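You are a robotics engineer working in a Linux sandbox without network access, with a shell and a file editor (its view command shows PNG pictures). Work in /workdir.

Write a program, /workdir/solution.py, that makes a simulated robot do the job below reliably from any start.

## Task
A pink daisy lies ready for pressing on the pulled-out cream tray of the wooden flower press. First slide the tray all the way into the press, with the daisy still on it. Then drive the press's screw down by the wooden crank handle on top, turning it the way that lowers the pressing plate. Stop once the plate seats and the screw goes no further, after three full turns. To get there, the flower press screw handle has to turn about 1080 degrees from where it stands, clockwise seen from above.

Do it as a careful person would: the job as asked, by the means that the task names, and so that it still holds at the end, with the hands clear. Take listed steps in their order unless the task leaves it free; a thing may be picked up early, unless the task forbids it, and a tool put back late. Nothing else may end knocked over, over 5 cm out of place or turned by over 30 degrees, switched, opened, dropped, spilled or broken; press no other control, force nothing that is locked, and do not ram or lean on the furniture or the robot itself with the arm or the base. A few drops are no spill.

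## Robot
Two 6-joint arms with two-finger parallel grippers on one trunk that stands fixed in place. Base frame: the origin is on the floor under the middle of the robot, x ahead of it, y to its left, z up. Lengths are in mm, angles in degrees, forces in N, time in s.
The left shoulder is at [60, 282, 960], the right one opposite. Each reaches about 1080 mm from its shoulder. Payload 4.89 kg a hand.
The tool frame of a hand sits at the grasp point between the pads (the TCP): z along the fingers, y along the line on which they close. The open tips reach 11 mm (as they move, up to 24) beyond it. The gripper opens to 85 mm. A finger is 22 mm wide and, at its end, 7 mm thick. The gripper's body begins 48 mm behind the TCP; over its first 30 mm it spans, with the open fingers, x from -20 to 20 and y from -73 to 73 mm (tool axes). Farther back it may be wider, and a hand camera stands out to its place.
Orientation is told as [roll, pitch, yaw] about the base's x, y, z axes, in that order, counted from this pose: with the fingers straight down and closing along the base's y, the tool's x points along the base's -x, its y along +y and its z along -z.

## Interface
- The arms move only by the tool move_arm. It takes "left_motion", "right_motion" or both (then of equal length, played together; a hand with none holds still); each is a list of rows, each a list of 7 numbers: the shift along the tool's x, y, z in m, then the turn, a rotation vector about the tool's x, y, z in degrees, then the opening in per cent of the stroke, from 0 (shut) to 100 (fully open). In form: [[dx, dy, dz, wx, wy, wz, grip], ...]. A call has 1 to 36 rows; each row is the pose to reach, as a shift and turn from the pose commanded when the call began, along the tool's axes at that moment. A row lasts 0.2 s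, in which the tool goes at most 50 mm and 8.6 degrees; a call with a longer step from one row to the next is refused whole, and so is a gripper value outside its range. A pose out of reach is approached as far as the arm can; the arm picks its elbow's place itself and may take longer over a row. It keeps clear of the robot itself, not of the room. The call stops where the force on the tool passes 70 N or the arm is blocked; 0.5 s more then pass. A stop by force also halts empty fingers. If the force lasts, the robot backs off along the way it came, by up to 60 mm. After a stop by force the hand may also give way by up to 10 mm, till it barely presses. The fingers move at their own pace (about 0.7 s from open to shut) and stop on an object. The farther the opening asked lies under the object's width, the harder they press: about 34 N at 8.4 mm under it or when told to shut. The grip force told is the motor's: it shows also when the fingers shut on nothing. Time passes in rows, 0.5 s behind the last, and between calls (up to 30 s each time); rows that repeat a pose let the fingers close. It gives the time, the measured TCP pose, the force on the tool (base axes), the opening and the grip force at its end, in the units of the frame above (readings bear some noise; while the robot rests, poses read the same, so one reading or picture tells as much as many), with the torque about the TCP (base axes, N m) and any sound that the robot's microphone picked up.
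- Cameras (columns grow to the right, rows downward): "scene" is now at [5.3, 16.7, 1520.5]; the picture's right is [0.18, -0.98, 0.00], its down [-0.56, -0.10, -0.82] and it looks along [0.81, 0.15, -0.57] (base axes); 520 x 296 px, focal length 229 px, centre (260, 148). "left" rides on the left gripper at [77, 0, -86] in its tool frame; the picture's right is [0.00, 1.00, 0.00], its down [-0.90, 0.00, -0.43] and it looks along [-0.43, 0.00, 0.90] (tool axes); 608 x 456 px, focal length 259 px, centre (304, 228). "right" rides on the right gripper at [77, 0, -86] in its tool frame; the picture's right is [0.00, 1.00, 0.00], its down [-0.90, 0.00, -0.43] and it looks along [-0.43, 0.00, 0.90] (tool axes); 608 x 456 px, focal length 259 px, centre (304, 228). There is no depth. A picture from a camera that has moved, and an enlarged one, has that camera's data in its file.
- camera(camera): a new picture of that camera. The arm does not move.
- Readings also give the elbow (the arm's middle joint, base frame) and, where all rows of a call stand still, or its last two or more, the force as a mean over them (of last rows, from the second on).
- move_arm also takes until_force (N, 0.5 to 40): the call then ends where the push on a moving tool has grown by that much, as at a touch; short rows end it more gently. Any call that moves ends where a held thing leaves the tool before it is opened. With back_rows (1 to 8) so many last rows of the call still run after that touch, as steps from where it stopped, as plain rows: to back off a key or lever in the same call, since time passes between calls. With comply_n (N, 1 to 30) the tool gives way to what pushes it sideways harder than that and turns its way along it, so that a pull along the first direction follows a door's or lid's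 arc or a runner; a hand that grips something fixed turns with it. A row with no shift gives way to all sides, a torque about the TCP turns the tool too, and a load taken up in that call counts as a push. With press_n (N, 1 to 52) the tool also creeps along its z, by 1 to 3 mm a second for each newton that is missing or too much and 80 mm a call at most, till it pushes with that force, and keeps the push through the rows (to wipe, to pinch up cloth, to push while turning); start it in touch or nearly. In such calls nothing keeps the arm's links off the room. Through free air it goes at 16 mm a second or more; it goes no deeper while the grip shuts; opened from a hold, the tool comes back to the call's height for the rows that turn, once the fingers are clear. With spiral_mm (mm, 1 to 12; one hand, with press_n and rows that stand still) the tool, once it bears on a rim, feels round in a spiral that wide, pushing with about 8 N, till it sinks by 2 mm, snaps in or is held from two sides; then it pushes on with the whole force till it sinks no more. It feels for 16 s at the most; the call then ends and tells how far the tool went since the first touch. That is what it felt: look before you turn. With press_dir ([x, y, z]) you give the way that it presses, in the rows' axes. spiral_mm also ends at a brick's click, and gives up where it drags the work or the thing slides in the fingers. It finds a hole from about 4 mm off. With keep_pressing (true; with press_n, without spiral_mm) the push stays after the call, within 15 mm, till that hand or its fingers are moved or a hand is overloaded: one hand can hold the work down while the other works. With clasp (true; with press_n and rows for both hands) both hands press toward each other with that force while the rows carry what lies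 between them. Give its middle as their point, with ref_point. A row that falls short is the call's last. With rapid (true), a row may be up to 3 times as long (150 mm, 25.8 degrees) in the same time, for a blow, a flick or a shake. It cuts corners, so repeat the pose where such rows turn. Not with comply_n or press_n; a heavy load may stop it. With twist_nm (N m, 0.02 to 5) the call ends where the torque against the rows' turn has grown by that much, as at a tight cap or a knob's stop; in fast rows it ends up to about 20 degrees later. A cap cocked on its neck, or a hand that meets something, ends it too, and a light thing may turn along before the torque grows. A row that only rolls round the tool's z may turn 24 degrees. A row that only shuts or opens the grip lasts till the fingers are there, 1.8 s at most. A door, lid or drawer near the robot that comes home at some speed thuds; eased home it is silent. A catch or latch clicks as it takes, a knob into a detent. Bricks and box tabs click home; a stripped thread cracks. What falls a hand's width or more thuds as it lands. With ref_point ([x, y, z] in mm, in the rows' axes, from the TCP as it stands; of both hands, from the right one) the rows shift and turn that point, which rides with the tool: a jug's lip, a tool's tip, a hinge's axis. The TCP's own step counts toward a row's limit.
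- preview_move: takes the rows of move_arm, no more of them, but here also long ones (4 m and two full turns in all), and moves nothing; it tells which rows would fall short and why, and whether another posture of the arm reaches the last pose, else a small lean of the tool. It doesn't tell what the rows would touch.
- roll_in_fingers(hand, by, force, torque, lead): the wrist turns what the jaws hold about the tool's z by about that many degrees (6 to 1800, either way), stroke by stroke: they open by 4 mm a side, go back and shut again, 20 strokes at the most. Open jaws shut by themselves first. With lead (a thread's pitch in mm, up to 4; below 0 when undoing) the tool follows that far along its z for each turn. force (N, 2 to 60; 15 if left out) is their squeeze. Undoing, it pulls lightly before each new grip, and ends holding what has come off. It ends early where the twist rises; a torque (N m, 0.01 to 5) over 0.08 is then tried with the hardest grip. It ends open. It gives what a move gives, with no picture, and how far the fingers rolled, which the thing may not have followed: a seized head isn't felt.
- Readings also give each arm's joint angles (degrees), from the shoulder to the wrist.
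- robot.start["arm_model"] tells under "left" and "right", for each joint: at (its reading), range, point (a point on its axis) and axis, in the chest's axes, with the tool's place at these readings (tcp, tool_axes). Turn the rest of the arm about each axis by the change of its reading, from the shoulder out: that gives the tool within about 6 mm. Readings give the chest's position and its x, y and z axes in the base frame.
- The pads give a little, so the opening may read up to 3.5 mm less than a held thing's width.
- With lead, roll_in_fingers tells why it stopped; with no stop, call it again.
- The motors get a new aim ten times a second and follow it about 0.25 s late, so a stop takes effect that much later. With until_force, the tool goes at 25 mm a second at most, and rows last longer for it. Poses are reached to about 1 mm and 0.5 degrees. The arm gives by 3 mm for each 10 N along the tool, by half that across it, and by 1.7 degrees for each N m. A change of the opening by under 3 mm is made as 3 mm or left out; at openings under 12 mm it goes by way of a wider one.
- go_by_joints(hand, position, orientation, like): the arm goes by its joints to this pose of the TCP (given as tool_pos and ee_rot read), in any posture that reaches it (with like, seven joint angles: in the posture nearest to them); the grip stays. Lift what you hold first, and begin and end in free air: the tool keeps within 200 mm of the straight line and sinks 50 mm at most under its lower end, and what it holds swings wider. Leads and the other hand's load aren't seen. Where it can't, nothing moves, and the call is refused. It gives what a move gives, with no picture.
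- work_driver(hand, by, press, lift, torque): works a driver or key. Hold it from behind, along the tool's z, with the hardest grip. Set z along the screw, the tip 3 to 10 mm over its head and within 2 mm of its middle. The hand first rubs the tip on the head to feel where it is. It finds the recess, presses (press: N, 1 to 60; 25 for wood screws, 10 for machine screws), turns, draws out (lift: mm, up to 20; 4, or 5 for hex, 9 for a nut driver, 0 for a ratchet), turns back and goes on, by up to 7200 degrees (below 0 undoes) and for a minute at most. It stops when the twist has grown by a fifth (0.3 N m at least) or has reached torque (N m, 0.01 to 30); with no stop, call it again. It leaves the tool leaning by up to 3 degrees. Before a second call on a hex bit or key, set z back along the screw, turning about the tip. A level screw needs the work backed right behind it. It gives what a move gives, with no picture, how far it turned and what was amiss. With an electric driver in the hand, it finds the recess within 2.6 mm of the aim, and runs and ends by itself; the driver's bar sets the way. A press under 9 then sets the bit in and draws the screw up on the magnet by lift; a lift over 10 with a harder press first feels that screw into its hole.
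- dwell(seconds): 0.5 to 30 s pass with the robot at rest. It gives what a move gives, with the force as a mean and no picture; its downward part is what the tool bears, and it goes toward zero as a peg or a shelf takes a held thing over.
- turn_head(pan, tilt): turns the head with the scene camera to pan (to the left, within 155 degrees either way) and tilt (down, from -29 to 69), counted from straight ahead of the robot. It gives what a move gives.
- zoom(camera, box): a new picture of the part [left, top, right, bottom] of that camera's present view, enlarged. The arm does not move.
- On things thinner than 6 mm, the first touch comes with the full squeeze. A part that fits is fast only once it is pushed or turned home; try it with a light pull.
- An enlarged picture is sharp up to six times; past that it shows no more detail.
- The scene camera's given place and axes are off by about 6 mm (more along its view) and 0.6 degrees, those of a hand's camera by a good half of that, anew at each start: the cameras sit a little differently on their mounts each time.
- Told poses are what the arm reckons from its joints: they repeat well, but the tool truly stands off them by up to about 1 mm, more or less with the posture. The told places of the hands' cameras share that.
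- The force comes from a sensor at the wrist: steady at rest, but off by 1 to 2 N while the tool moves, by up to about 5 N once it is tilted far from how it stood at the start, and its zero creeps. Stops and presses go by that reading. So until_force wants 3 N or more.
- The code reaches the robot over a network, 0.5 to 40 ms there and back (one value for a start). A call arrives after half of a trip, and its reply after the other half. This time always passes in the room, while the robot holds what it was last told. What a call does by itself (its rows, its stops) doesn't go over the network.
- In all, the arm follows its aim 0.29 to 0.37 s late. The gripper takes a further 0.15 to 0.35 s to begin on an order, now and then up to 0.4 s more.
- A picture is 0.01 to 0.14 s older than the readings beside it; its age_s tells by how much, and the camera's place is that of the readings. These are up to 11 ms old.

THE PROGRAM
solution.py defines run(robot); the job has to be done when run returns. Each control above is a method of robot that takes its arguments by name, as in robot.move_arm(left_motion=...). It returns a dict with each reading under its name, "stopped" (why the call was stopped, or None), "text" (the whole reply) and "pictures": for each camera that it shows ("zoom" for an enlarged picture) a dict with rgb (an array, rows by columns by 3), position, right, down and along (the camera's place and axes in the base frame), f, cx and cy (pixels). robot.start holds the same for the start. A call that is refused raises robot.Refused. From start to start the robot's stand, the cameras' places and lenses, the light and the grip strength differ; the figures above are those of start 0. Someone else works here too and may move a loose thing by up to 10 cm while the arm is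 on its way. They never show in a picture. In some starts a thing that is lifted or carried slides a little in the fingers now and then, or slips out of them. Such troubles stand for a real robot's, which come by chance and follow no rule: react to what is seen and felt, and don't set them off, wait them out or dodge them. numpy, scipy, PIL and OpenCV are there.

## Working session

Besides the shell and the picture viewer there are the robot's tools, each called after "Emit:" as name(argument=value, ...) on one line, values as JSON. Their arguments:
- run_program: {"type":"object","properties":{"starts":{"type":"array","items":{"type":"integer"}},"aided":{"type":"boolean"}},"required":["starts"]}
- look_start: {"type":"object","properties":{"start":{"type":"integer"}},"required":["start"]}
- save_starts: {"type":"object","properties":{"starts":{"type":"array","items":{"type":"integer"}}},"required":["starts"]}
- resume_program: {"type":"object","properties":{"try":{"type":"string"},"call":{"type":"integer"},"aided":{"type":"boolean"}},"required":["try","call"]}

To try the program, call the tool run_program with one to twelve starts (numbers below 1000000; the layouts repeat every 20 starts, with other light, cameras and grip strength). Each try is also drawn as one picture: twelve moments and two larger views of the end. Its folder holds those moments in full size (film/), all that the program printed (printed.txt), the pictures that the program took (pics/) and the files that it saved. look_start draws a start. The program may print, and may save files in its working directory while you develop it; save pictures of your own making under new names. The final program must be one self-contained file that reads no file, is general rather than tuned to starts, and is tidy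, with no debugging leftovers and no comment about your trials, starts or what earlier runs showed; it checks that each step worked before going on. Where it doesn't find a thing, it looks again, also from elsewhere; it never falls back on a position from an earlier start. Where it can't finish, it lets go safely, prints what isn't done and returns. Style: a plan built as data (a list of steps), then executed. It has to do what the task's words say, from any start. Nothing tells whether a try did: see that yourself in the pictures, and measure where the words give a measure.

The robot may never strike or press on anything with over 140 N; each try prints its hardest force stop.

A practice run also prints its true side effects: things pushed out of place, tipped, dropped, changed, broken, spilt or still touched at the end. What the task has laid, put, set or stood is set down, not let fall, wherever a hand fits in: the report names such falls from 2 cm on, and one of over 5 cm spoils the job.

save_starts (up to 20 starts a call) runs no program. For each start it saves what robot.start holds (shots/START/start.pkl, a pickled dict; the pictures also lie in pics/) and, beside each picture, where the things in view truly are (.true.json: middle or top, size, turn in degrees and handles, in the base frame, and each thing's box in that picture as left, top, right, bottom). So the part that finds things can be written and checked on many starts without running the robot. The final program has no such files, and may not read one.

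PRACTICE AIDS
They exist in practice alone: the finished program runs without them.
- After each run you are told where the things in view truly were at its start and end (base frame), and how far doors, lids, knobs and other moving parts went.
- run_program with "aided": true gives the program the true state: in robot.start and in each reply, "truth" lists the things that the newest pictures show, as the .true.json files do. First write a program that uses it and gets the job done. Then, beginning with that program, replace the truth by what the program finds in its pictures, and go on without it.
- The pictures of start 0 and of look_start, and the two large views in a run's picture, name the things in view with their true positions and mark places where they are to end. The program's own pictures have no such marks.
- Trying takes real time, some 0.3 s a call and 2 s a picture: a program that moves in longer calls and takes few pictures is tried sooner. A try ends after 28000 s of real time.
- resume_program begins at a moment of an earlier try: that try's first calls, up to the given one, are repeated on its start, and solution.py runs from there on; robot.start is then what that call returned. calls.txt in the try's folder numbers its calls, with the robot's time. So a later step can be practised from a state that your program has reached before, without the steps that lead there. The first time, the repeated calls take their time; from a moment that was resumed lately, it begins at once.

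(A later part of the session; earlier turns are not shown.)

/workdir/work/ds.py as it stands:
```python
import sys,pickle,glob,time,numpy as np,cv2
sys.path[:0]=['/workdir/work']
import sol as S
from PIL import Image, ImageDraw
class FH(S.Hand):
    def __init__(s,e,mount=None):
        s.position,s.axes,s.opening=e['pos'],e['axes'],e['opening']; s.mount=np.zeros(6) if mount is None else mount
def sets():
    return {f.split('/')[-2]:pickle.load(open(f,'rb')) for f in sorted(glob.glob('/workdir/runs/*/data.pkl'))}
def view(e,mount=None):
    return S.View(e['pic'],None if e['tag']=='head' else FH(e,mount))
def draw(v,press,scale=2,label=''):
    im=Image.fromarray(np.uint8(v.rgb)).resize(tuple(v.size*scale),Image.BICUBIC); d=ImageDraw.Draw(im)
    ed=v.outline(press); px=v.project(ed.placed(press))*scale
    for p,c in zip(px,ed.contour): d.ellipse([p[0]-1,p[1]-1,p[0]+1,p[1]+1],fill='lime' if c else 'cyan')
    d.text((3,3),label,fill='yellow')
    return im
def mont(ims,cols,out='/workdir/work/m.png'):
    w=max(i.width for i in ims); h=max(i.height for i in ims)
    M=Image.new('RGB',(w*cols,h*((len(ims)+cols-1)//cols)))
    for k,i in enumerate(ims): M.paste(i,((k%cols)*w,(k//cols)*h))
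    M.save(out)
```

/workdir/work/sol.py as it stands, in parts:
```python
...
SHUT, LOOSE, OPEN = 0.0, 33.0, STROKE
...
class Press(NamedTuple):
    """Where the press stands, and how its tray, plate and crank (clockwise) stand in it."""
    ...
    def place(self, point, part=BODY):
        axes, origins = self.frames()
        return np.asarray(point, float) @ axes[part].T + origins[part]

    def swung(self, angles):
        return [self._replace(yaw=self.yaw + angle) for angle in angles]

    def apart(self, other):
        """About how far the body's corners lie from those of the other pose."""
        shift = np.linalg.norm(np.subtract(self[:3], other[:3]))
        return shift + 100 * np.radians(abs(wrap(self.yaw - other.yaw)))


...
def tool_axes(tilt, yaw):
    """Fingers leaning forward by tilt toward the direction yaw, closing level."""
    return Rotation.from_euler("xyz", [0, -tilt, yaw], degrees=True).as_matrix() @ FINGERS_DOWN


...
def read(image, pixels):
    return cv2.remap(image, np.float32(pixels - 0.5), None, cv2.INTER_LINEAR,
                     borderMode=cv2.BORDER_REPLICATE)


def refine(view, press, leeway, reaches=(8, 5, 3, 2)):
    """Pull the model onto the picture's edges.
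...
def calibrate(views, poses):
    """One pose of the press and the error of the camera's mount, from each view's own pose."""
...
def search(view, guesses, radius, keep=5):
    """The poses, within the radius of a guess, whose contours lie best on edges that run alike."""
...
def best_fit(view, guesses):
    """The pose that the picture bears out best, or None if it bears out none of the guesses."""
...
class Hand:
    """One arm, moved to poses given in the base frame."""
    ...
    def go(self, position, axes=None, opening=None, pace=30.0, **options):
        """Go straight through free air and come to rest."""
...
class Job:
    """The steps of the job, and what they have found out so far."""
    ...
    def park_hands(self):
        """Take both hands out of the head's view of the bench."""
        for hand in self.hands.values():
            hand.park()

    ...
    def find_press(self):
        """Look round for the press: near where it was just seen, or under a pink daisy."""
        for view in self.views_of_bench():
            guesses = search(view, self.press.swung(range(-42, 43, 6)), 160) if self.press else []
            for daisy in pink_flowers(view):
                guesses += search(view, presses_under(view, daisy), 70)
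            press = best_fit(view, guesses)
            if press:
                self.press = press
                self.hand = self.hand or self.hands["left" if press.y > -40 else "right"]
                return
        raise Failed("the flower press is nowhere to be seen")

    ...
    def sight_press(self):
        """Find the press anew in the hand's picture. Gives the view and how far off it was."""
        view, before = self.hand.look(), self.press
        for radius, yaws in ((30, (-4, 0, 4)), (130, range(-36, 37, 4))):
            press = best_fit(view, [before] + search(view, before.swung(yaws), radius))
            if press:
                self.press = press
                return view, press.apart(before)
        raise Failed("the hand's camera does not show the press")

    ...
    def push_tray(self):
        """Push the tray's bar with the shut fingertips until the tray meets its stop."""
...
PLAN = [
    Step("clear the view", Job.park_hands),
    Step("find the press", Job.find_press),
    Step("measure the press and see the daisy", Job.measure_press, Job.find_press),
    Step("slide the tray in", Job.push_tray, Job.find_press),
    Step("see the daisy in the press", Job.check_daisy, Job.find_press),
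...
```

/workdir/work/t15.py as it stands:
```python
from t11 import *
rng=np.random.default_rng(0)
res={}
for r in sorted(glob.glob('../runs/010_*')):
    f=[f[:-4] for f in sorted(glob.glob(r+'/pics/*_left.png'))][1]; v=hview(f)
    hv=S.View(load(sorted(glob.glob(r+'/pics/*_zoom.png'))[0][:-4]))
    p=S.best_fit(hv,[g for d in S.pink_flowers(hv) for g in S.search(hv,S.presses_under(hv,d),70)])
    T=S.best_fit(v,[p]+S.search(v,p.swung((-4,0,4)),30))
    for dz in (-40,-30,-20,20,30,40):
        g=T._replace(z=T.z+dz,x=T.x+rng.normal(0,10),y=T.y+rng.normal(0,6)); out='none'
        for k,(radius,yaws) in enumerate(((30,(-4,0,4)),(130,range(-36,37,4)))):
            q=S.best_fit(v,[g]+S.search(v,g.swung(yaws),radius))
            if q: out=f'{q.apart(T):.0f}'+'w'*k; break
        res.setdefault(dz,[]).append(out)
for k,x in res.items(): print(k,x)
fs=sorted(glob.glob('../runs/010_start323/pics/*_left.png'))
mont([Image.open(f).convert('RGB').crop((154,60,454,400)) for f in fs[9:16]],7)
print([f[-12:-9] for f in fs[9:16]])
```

View /workdir/work/m.png

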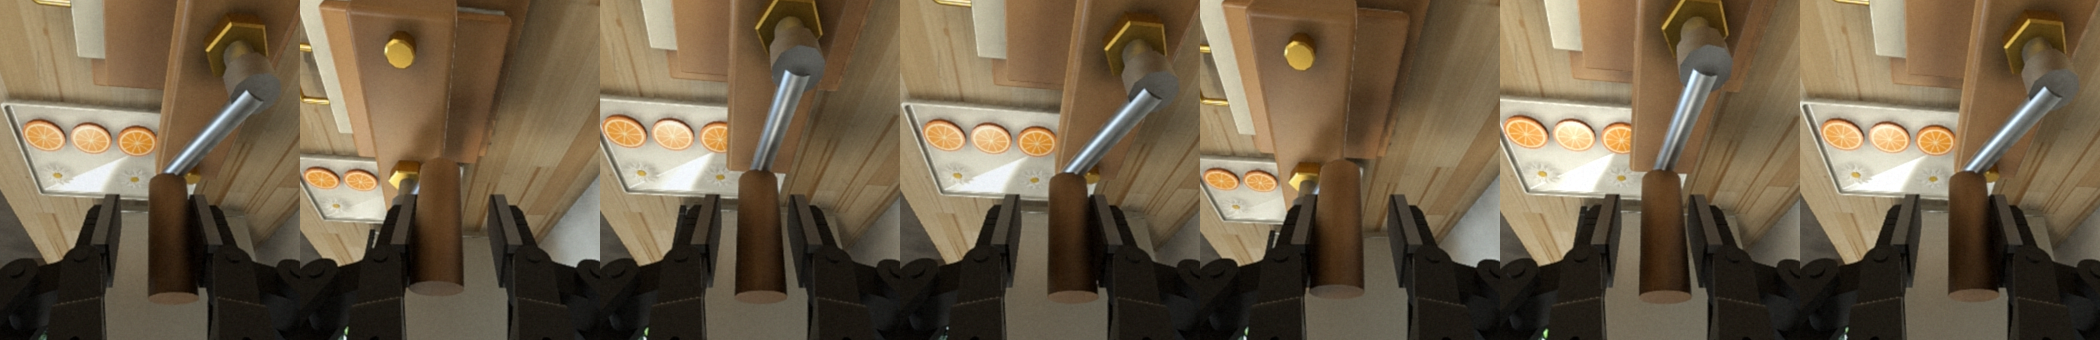

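```bash
cd /workdir/work && python3 - <<'EOF'
s=open('sol.py').read()
s=s.replace('''    def swung(self, angles):
        return [self._replace(yaw=self.yaw + angle) for angle in angles]
''','''    def varied(self, yaws, heights=(0,)):
        """Copies of this pose, turned by each of the yaws and raised by each of the heights."""
        return [self._replace(yaw=self.yaw + yaw, z=self.z + height)
                for yaw, height in product(yaws, heights)]
''')
s=s.replace("self.press.swung(range(-42, 43, 6))","self.press.varied(range(-42, 43, 6))")
s=s.replace('''        for radius, yaws in ((30, (-4, 0, 4)), (130, range(-36, 37, 4))):
            press = best_fit(view, [before] + search(view, before.swung(yaws), radius))
''','''        near, far = before.varied((-4, 0, 4), range(-40, 41, 10)), before.varied(range(-36, 37, 4))
        for guesses, radius in ((near, 40), (far, 130)):
            press = best_fit(view, [before] + search(view, guesses, radius))
''')
open('sol.py','w').write(s)
for f in ('t14.py','t15.py'):
    t=open(f).read()
    t=t.replace("p.swung((-4,0,4)),30","p.varied((-4,0,4),range(-40,41,10)),40")
    t=t.replace("(radius,yaws) in enumerate(((30,(-4,0,4)),(130,range(-36,37,4))))","(radius,gs) in enumerate(((40,g.varied((-4,0,4),range(-40,41,10))),(130,g.varied(range(-36,37,4)))))").replace("g.swung(yaws)","gs")
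    open(f,'w').write(t)
EOF
grep -c swung sol.py; python3 t15.py; cat > t16.py <<'EOF'
# every labelled hand view, from beliefs that are a little or far off
from ds import *
rng=np.random.default_rng(2); errs=[]; none=0; t0=time.time()
for n,d in sets().items():
    T=S.Press(*d[1]['press']); vs=[view(e) for e in d[1:4]]
    m=S.calibrate(vs,[S.refine(v,T,S.LEEWAY) for v in vs])[1]
    for e in d:
        if e['tag'] not in ('side','top','low','under','above','hover','end'): continue
        v=view(e,m); t=S.Press(*e['press'])
        for r in (2,25,95):
            a=rng.uniform(0,6.3); g=t._replace(x=t.x+r*np.cos(a),y=t.y+r*np.sin(a),yaw=rng.uniform(-1,1)*r/5)
            for gs,radius in ((g.varied((-4,0,4),range(-40,41,10)),40),(g.varied(range(-36,37,4)),130)):
                p=S.best_fit(v,[g]+S.search(v,gs,radius))
                if p: break
            if p: errs.append((round(p.apart(t),1),n,e['tag'],r))
            else: none+=1; print('none',n,e['tag'],r)
print(len(errs),none,sorted(errs)[-4:],round(time.time()-t0))
EOF
python3 t16.py
```

```text
0
-40 ['0', '0', '0', '0', '0', '0', '0', '0', '0', '2', '0', '1']
-30 ['0', '0', '1', '0', '0', '0', '0', '0', '0', '0', '0', '1']
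-20 ['0', '0', '1', '0', '0', '0', '0', '0', '0', '0', '0', '0']
20 ['0', '0', '0', '0', '0', '0', '0', '0', '0', '2', '0', '1']
30 ['0', '0', '1', '0', '0', '0', '0', '0', '0', '0', '0', '1']
40 ['0', '0', '0', '0', '0', '0', '0', '0', '0', '0', '0', '0']
['043', '047', '051', '053', '058', '062', '064']
126 0 [(np.float64(3.7), '007_start2', 'end', 95), (np.float64(4.3), '007_start2', 'low', 95), (np.float64(4.6), '007_start7', 'low', 95), (np.float64(5.7), '007_start2', 'low', 2)] 108
```

```bash
cd /workdir/work && cat > shove_tail.py <<'EOF'


# ---- practice only: really shove the press after it has been measured
_plain_run = run
def run(robot):
    h = [t for t in robot.start['truth'] if t['name'] == 'flower press screw handle'][0]
    key = (round(h['pivot'][0]), round(h['pivot'][1]))
    fired = []
    def push(job):
        if not fired:
            fired.append(1); hand = job.hand; y = 97 if key[1] == 20 else -97
            back = hand.position.copy(), hand.axes.copy()
            P = lambda x, z: job.press.place((x, y, z))
            hand.go(P(-150, 110), tool_axes(30, 0), SHUT); hand.go(P(-130, 33), pace=8)
            hand.go(P(-55, 33), pace=3); hand.go(P(-110, 45), pace=8); hand.go(P(-150, 130), pace=10)
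            hand.go(*back, OPEN)
        Job.push_tray(job)
        print('pushed', np.round(job.press, 1).tolist())
    PLAN[3] = PLAN[3]._replace(action=push)
    if key == (744, 20):
        def right(job):
            job.hand = job.hands['right']; job.park_hands()
        PLAN[0] = PLAN[0]._replace(action=right)
    _plain_run(robot)
EOF
cat sol.py shove_tail.py > ../solution.py && echo ok
```

```text
ok
```

Emit:
run_program(starts=[4,5,3], aided=true)

```text
start 4: the program ran to its end; ended at 186 s after 72 calls; force stops 1, the hardest at 70 N; side effects: none; picture: runs/011_start4/film.png
truly, at the start (base frame, mm): flower press blotter tray middle [544.0, 20.0, 929.0], slid to 130.0 (shut 0.0, open 130.0); flower press screw handle middle [651.0, 20.0, 1102.0], turned to 0.0 degrees (shut 0.0, open 1080.0); pink daisy middle [564.0, 20.0, 934.0], turned 180.0 degrees; glue gun trigger middle [564.0, 301.0, 919.0], slid to -0.0 (shut 0.0, open 12.0); glue gun power switch middle [604.0, 330.0, 946.0], turned to -22.0 degrees (shut -22.0, open 22.0); glue gun middle [553.0, 311.0, 919.0], turned -90.0 degrees; silicone mat middle [584.0, 300.0, 901.0], turned -90.0 degrees; dehydrator heat dial middle [581.0, -415.0, 1178.0], turned to 0.0 degrees (shut 0.0, open 120.0); flower press platen middle [694.0, 20.0, 967.0], slid to 0.0 (shut 0.0, open 24.0); flower press middle [694.0, 20.0, 977.0], turned -90.0 degrees; orange slice middle [529.0, -185.0, 907.0], turned 180.0 degrees; wax melter lever middle [640.0, 548.0, 1105.0], turned to -0.0 degrees (shut 0.0, open 35.0); orange slice middle [592.0, -185.0, 907.0], turned 180.0 degrees
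truly, at the end (base frame, mm): flower press blotter tray middle [693.0, 16.0, 929.0], slid to -0.0 (shut 0.0, open 130.0); flower press screw handle middle [670.0, 18.0, 1102.0], turned to 1078.8 degrees (shut 0.0, open 1080.0); dehydrator heat dial middle [581.0, -415.0, 1178.0], turned to 0.0 degrees (shut 0.0, open 120.0); dehydrator power switch middle [583.0, -625.0, 1176.0], turned to -22.0 degrees (shut -22.0, open 22.0); wax melter lever middle [640.0, 548.0, 1105.0], turned to -0.0 degrees (shut 0.0, open 35.0); dehydrator door middle [584.0, -523.0, 1024.0], turned to 0.0 degrees (shut 0.0, open 105.0)
truly, parts that move: flower press blotter tray slides from 0 (shut) to 130 (open) mm: 130 at the start, -0 to 130 on the way, -0 at the end; flower press screw handle turns from 0 (shut) to 1080 (open) degrees: 0 at the start, 0 to 1078.8 on the way, 1078.8 at the end; glue gun trigger slides from 0 (shut) to 12 (open) mm: -0 at the start, -0 to -0 on the way, -0 at the end; glue gun power switch turns from -22 (shut) to 22 (open) degrees: -22 at the start, -22 to -22 on the way, -22 at the end; dehydrator heat dial turns from 0 (shut) to 120 (open) degrees: 0 at the start, 0 to 0 on the way, 0 at the end; flower press platen slides from 0 (shut) to 24 (open) mm: 0 at the start, 0 to 23.5 on the way, 23.5 at the end; wax melter lever turns from 0 (shut) to 35 (open) degrees: -0 at the start, -0 to -0 on the way, -0 at the end; dehydrator door turns from 0 (shut) to 105 (open) degrees: 0 at the start, 0 to 0 on the way, 0 at the end
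could not slide the tray in: the hand met something on its way
pushed [713.3, 15.3, 899.8, -6.8, 0.0, -0.6, 0.0]
The tray is in and the plate is seated; the crank turned 1075 degrees.

start 5: the program ran to its end; ended at 195 s after 74 calls; force stops 0; side effects: none; picture: runs/011_start5/film.png
truly, at the start (base frame, mm): flower press blotter tray middle [594.0, 70.0, 929.0], slid to 130.0 (shut 0.0, open 130.0); flower press screw handle middle [701.0, 70.0, 1102.0], turned to 0.0 degrees (shut 0.0, open 1080.0); dehydrator heat dial middle [631.0, -365.0, 1178.0], turned to 0.0 degrees (shut 0.0, open 120.0); orange slice middle [579.0, -135.0, 907.0], turned 180.0 degrees; white daisy middle [579.0, -225.0, 906.0], turned -164.0 degrees; pink daisy middle [614.0, 70.0, 934.0], turned 180.0 degrees
truly, at the end (base frame, mm): flower press blotter tray middle [751.0, 80.0, 929.0], slid to -0.0 (shut 0.0, open 130.0); flower press screw handle middle [728.0, 77.0, 1102.0], turned to 1080.0 degrees (shut 0.0, open 1080.0); dehydrator heat dial middle [631.0, -365.0, 1178.0], turned to 0.0 degrees (shut 0.0, open 120.0); dehydrator power switch middle [633.0, -575.0, 1176.0], turned to -22.0 degrees (shut -22.0, open 22.0); dehydrator door middle [634.0, -473.0, 1024.0], turned to 0.0 degrees (shut 0.0, open 105.0)
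truly, parts that move: flower press blotter tray slides from 0 (shut) to 130 (open) mm: 130 at the start, -0 to 130 on the way, -0 at the end; flower press screw handle turns from 0 (shut) to 1080 (open) degrees: 0 at the start, 0 to 1080 on the way, 1080 at the end; dehydrator heat dial turns from 0 (shut) to 120 (open) degrees: 0 at the start, 0 to 0 on the way, 0 at the end; dehydrator power switch turns from -22 (shut) to 22 (open) degrees: -22 at the start, -22 to -22 on the way, -22 at the end; dehydrator door turns from 0 (shut) to 105 (open) degrees: 0 at the start, 0 to 0 on the way, 0 at the end; flower press platen slides from 0 (shut) to 24 (open) mm: 0 at the start, 0 to 23.5 on the way, 23.5 at the end; glue gun power switch turns from -22 (shut) to 22 (open) degrees: -22 at the start, -22 to -22 on the way, -22 at the end; glue gun trigger slides from 0 (shut) to 12 (open) mm: -0 at the start, -0 to -0 on the way, -0 at the end
could not slide the tray in: the hand cannot reach its place
pushed [771.1, 83.2, 895.3, 8.2, 0.0, -0.8, -0.0]
The tray is in and the plate is seated; the crank turned 1080 degrees.

start 3: the program ran to its end; ended at 35 s after 15 calls; force stops 0; side effects: none; picture: runs/011_start3/film.png
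truly, at the start (base frame, mm): flower press blotter tray middle [594.0, 20.0, 929.0], slid to 130.0 (shut 0.0, open 130.0); flower press screw handle middle [701.0, 20.0, 1102.0], turned to 0.0 degrees (shut 0.0, open 1080.0); dehydrator heat dial middle [631.0, -415.0, 1178.0], turned to 0.0 degrees (shut 0.0, open 120.0); orange slice middle [579.0, -185.0, 907.0], turned 180.0 degrees; white daisy middle [579.0, -275.0, 906.0], turned -164.0 degrees; orange slice middle [642.0, -185.0, 907.0], turned 180.0 degrees; pink daisy middle [614.0, 20.0, 934.0], turned 180.0 degrees; white dish middle [674.0, -230.0, 906.0], turned -90.0 degrees; orange slice middle [705.0, -185.0, 907.0], turned 180.0 degrees
truly, at the end (base frame, mm): flower press blotter tray middle [616.0, 36.0, 929.0], slid to 129.9 (shut 0.0, open 130.0); flower press screw handle middle [721.0, 21.0, 1102.0], turned to 0.9 degrees (shut 0.0, open 1080.0); pink daisy middle [635.0, 32.0, 934.0], turned 172.0 degrees; flower press platen middle [764.0, 15.0, 967.0], slid to 0.0 (shut 0.0, open 24.0); flower press middle [764.0, 15.0, 977.0], turned -98.0 degrees; glue gun trigger middle [614.0, 301.0, 919.0], slid to -0.0 (shut 0.0, open 12.0); silicone mat middle [634.0, 300.0, 901.0], turned -90.0 degrees; glue gun power switch middle [654.0, 330.0, 946.0], turned to -22.0 degrees (shut -22.0, open 22.0); glue gun middle [603.0, 311.0, 919.0], turned -90.0 degrees; twig ring middle [894.0, 300.0, 930.0], turned 180.0 degrees; orange slice middle [642.0, -185.0, 907.0], turned 180.0 degrees; twig ring middle [894.0, 300.0, 910.0], turned 180.0 degrees; orange slice middle [705.0, -185.0, 907.0], turned 180.0 degrees; orange slice middle [579.0, -185.0, 907.0], turned 180.0 degrees; orange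 slice middle [768.0, -185.0, 907.0], turned 180.0 degrees; white dish middle [674.0, -230.0, 906.0], turned -90.0 degrees
truly, parts that move: flower press blotter tray slides from 0 (shut) to 130 (open) mm: 130 at the start, 129.9 to 130 on the way, 129.9 at the end; flower press screw handle turns from 0 (shut) to 1080 (open) degrees: 0 at the start, 0 to 0.9 on the way, 0.9 at the end; dehydrator heat dial turns from 0 (shut) to 120 (open) degrees: 0 at the start, 0 to 0 on the way, 0 at the end; flower press platen slides from 0 (shut) to 24 (open) mm: 0 at the start, 0 to 0 on the way, 0 at the end; findings chest wood flowers drawer slides from 0 (shut) to 90 (open) mm: 0 at the start, 0 to 0 on the way, 0 at the end; findings chest toy toadstools drawer slides from 0 (shut) to 90 (open) mm: 0 at the start, 0 to 0 on the way, 0 at the end; glue gun trigger slides from 0 (shut) to 12 (open) mm: -0 at the start, -0 to -0 on the way, -0 at the end; glue gun power switch turns from -22 (shut) to 22 (open) degrees: -22 at the start, -22 to -22 on the way, -22 at the end
could not slide the tray in: the hand cannot reach its place
could not take the hand away: the hand cannot reach its place
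not done: slide the tray in; see the daisy in the press; see the tray home and find the crank; take the crank's grip; turn the crank; seat the plate; let go of the crank; see the plate down; take the hand away
```

```bash
cd /workdir && cp work/sol.py solution.py && for s in 3 4 5; do sed -n '10,19p' runs/011_start$s/calls.txt | tr '\n' ';'; echo; done; cat > work/probe.py <<'EOF'
exec(open('/workdir/work/sol.py').read())
EOF
cat work/sol.py > solution.py; cat >> solution.py <<'EOF'


def run(robot):
    hand = Hand(robot, 'right', robot.start)
    press = Press(744.5, 19, 902.7)
    P = lambda x, z: press.place((x, 97, z))
    move = robot.move_arm
    class Spy:
        start = robot.start
        def move_arm(self, **k):
            r = move(**k); print(r['stopped'], r['right_tool_pos'], r['right_ee_rot'], r['right_force'], r['right_joint angles'], r['right_elbow'], '|', r['text'][:260].replace('\n', ' ')); return r
    hand.robot = Spy()
    for a, k in (((P(-150, 110), tool_axes(30, 0), SHUT), {}), ((P(-130, 33),), dict(pace=8)), ((P(-55, 33),), dict(pace=3)), ((P(-110, 45),), dict(pace=8)), (None, {})):
        try: hand.go(*(a or (hand.position,)), **k)
        except Failed as f: print('FAILED', f, a and a[0])
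EOF
```

```text
10 19.8 s camera;11 22.9 s move_arm;12 25.8 s move_arm;13 31.7 s move_arm;14 32.8 s move_arm;15 34.9 s move_arm;
10 18.1 s camera;11 20.7 s move_arm;12 23.6 s move_arm;13 28.0 s move_arm;14 29.1 s move_arm;15 31.1 s move_arm;16 33.4 s move_arm;17 36.6 s move_arm;18 37.6 s turn_head;19 37.7 s zoom;
10 18.3 s camera;11 21.6 s move_arm;12 24.4 s move_arm;13 30.3 s move_arm;14 32.6 s move_arm;15 33.7 s move_arm;16 35.7 s move_arm;17 38.0 s move_arm;18 42.1 s move_arm;19 43.1 s turn_head;
```

Emit:
resume_program(try="011_start3", call=10, aided=true)

```text
start 3: the program ran to its end; ended at 34 s after 5 calls; force stops 0; side effects: flower press blotter is still touched; picture: runs/012_start3/film.png
truly, at the start (base frame, mm): flower press blotter tray middle [594.0, 20.0, 929.0], slid to 130.0 (shut 0.0, open 130.0); flower press screw handle middle [701.0, 20.0, 1102.0], turned to 0.0 degrees (shut 0.0, open 1080.0); dehydrator heat dial middle [631.0, -415.0, 1178.0], turned to 0.0 degrees (shut 0.0, open 120.0); orange slice middle [579.0, -185.0, 907.0], turned 180.0 degrees; white daisy middle [579.0, -275.0, 906.0], turned -164.0 degrees; orange slice middle [642.0, -185.0, 907.0], turned 180.0 degrees; pink daisy middle [614.0, 20.0, 934.0], turned 180.0 degrees; white dish middle [674.0, -230.0, 906.0], turned -90.0 degrees; orange slice middle [705.0, -185.0, 907.0], turned 180.0 degrees
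truly, at the end (base frame, mm): flower press blotter tray middle [622.0, 30.0, 929.0], slid to 130.0 (shut 0.0, open 130.0); flower press screw handle middle [728.0, 17.0, 1102.0], turned to 4.4 degrees (shut 0.0, open 1080.0); pink daisy middle [642.0, 27.0, 934.0], turned 172.0 degrees; flower press middle [771.0, 8.0, 977.0], turned -98.0 degrees; flower press platen middle [771.0, 8.0, 967.0], slid to 0.1 (shut 0.0, open 24.0); glue gun trigger middle [614.0, 301.0, 919.0], slid to -0.0 (shut 0.0, open 12.0); silicone mat middle [634.0, 300.0, 901.0], turned -90.0 degrees; glue gun middle [603.0, 311.0, 919.0], turned -90.0 degrees; orange slice middle [642.0, -185.0, 907.0], turned 180.0 degrees; orange slice middle [579.0, -185.0, 907.0], turned 180.0 degrees; twig ring middle [894.0, 300.0, 930.0], turned 180.0 degrees; twig ring middle [894.0, 300.0, 910.0], turned 180.0 degrees; white dish middle [674.0, -230.0, 906.0], turned -90.0 degrees; white daisy middle [579.0, -275.0, 906.0], turned -164.0 degrees; white daisy middle [705.0, -275.0, 906.0], turned 98.0 degrees; pink daisy middle [768.0, -275.0, 906.0], turned 82.0 degrees
truly, parts that move: flower press blotter tray slides from 0 (shut) to 130 (open) mm: 130 at the start, 129.6 to 130 on the way, 130 at the end; flower press screw handle turns from 0 (shut) to 1080 (open) degrees: 0 at the start, 0 to 4.4 on the way, 4.4 at the end; dehydrator heat dial turns from 0 (shut) to 120 (open) degrees: 0 at the start, 0 to 0 on the way, 0 at the end; flower press platen slides from 0 (shut) to 24 (open) mm: 0 at the start, 0 to 0.1 on the way, 0.1 at the end; findings chest wood flowers drawer slides from 0 (shut) to 90 (open) mm: 0 at the start, 0 to 0 on the way, 0 at the end; findings chest toy toadstools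 drawer slides from 0 (shut) to 90 (open) mm: 0 at the start, 0 to 0 on the way, 0 at the end; glue gun trigger slides from 0 (shut) to 12 (open) mm: -0 at the start, -0 to -0 on the way, -0 at the end; glue gun power switch turns from -22 (shut) to 22 (open) degrees: -22 at the start, -22 to -22 on the way, -22 at the end
None [594.5, 116.9, 1011.3] [-0.3, -29.7, 0.4] [-1.7, -0.6, 0.1] [41.0, 29.6, 0.0, 82.4, 135.3, 109.0, 36.7] [214.0, -277.0, 1329.0] | t: 22.1 left_tool_pos: [349.7, 329.9, 1330.1] left_ee_rot: [0.0, 0.0, 0.0] left_force: [0.6, -0.3, -0.6] left_wrist_torque: [0.04, 0.06, 0.02] left_width: 85.2 left_grip_force: 0.1 left_joint angles: [-8.9, -21.3, 0.0, 77.8, 56.5, 90.0, -8.9] left_elbow: [-92.
None [614.6, 115.9, 936.5] [-0.3, -29.7, 0.4] [-0.9, -0.3, 0.1] [39.8, 35.6, 0.0, 84.8, 144.1, 108.6, 35.5] [246.0, -255.9, 1305.1] | t: 25.0 left_tool_pos: [349.7, 329.8, 1330.1] left_ee_rot: [0.0, 0.0, 0.0] left_force: [0.4, -0.3, -0.6] left_wrist_torque: [0.03, 0.04, 0.02] left_width: 85.2 left_grip_force: 0.1 left_joint angles: [-8.9, -21.3, 0.0, 77.8, 56.5, 90.0, -8.9] left_elbow: [-92.
None [683.8, 119.7, 939.0] [-0.1, -29.4, 0.5] [-15.6, 3.7, 5.2] [36.4, 41.6, 0.0, 74.0, 140.1, 106.8, 32.2] [283.0, -247.0, 1278.0] | t: 30.9 left_tool_pos: [349.1, 330.1, 1330.5] left_ee_rot: [0.0, 0.0, 0.0] left_force: [0.4, -0.2, -0.5] left_wrist_torque: [0.03, 0.05, 0.0] left_width: 85.2 left_grip_force: 0.0 left_joint angles: [-8.9, -21.3, 0.0, 77.8, 56.5, 90.0, -8.9] left_elbow: [-92.0
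None [641.3, 115.0, 943.8] [0.0, -29.9, 0.4] [3.9, 4.8, -0.7] [38.3, 37.1, 0.0, 81.4, 142.9, 107.8, 34.0] [257.0, -256.0, 1299.2] | t: 33.2 left_tool_pos: [350.0, 329.8, 1330.1] left_ee_rot: [0.0, 0.0, 0.0] left_force: [0.2, -0.4, -0.4] left_wrist_torque: [0.05, 0.01, -0.01] left_width: 85.2 left_grip_force: 0.0 left_joint angles: [-8.9, -21.3, 0.0, 77.8, 56.5, 90.0, -8.9] left_elbow: [-92
None [641.2, 115.0, 943.8] [0.0, -29.9, 0.4] [3.6, 4.6, -0.9] [38.3, 37.1, 0.0, 81.3, 142.8, 107.8, 34.0] [257.0, -256.0, 1299.2] | t: 34.3 left_tool_pos: [350.0, 329.8, 1330.1] left_ee_rot: [0.0, 0.0, 0.0] left_force: [0.1, -0.1, -0.4] left_mean force: [0.21, -0.24, -0.37] left_wrist_torque: [0.02, -0.01, 0.0] left_width: 85.2 left_grip_force: 0.0 left_joint angles: [-8.9, -21.3, 0.0, 77.
```

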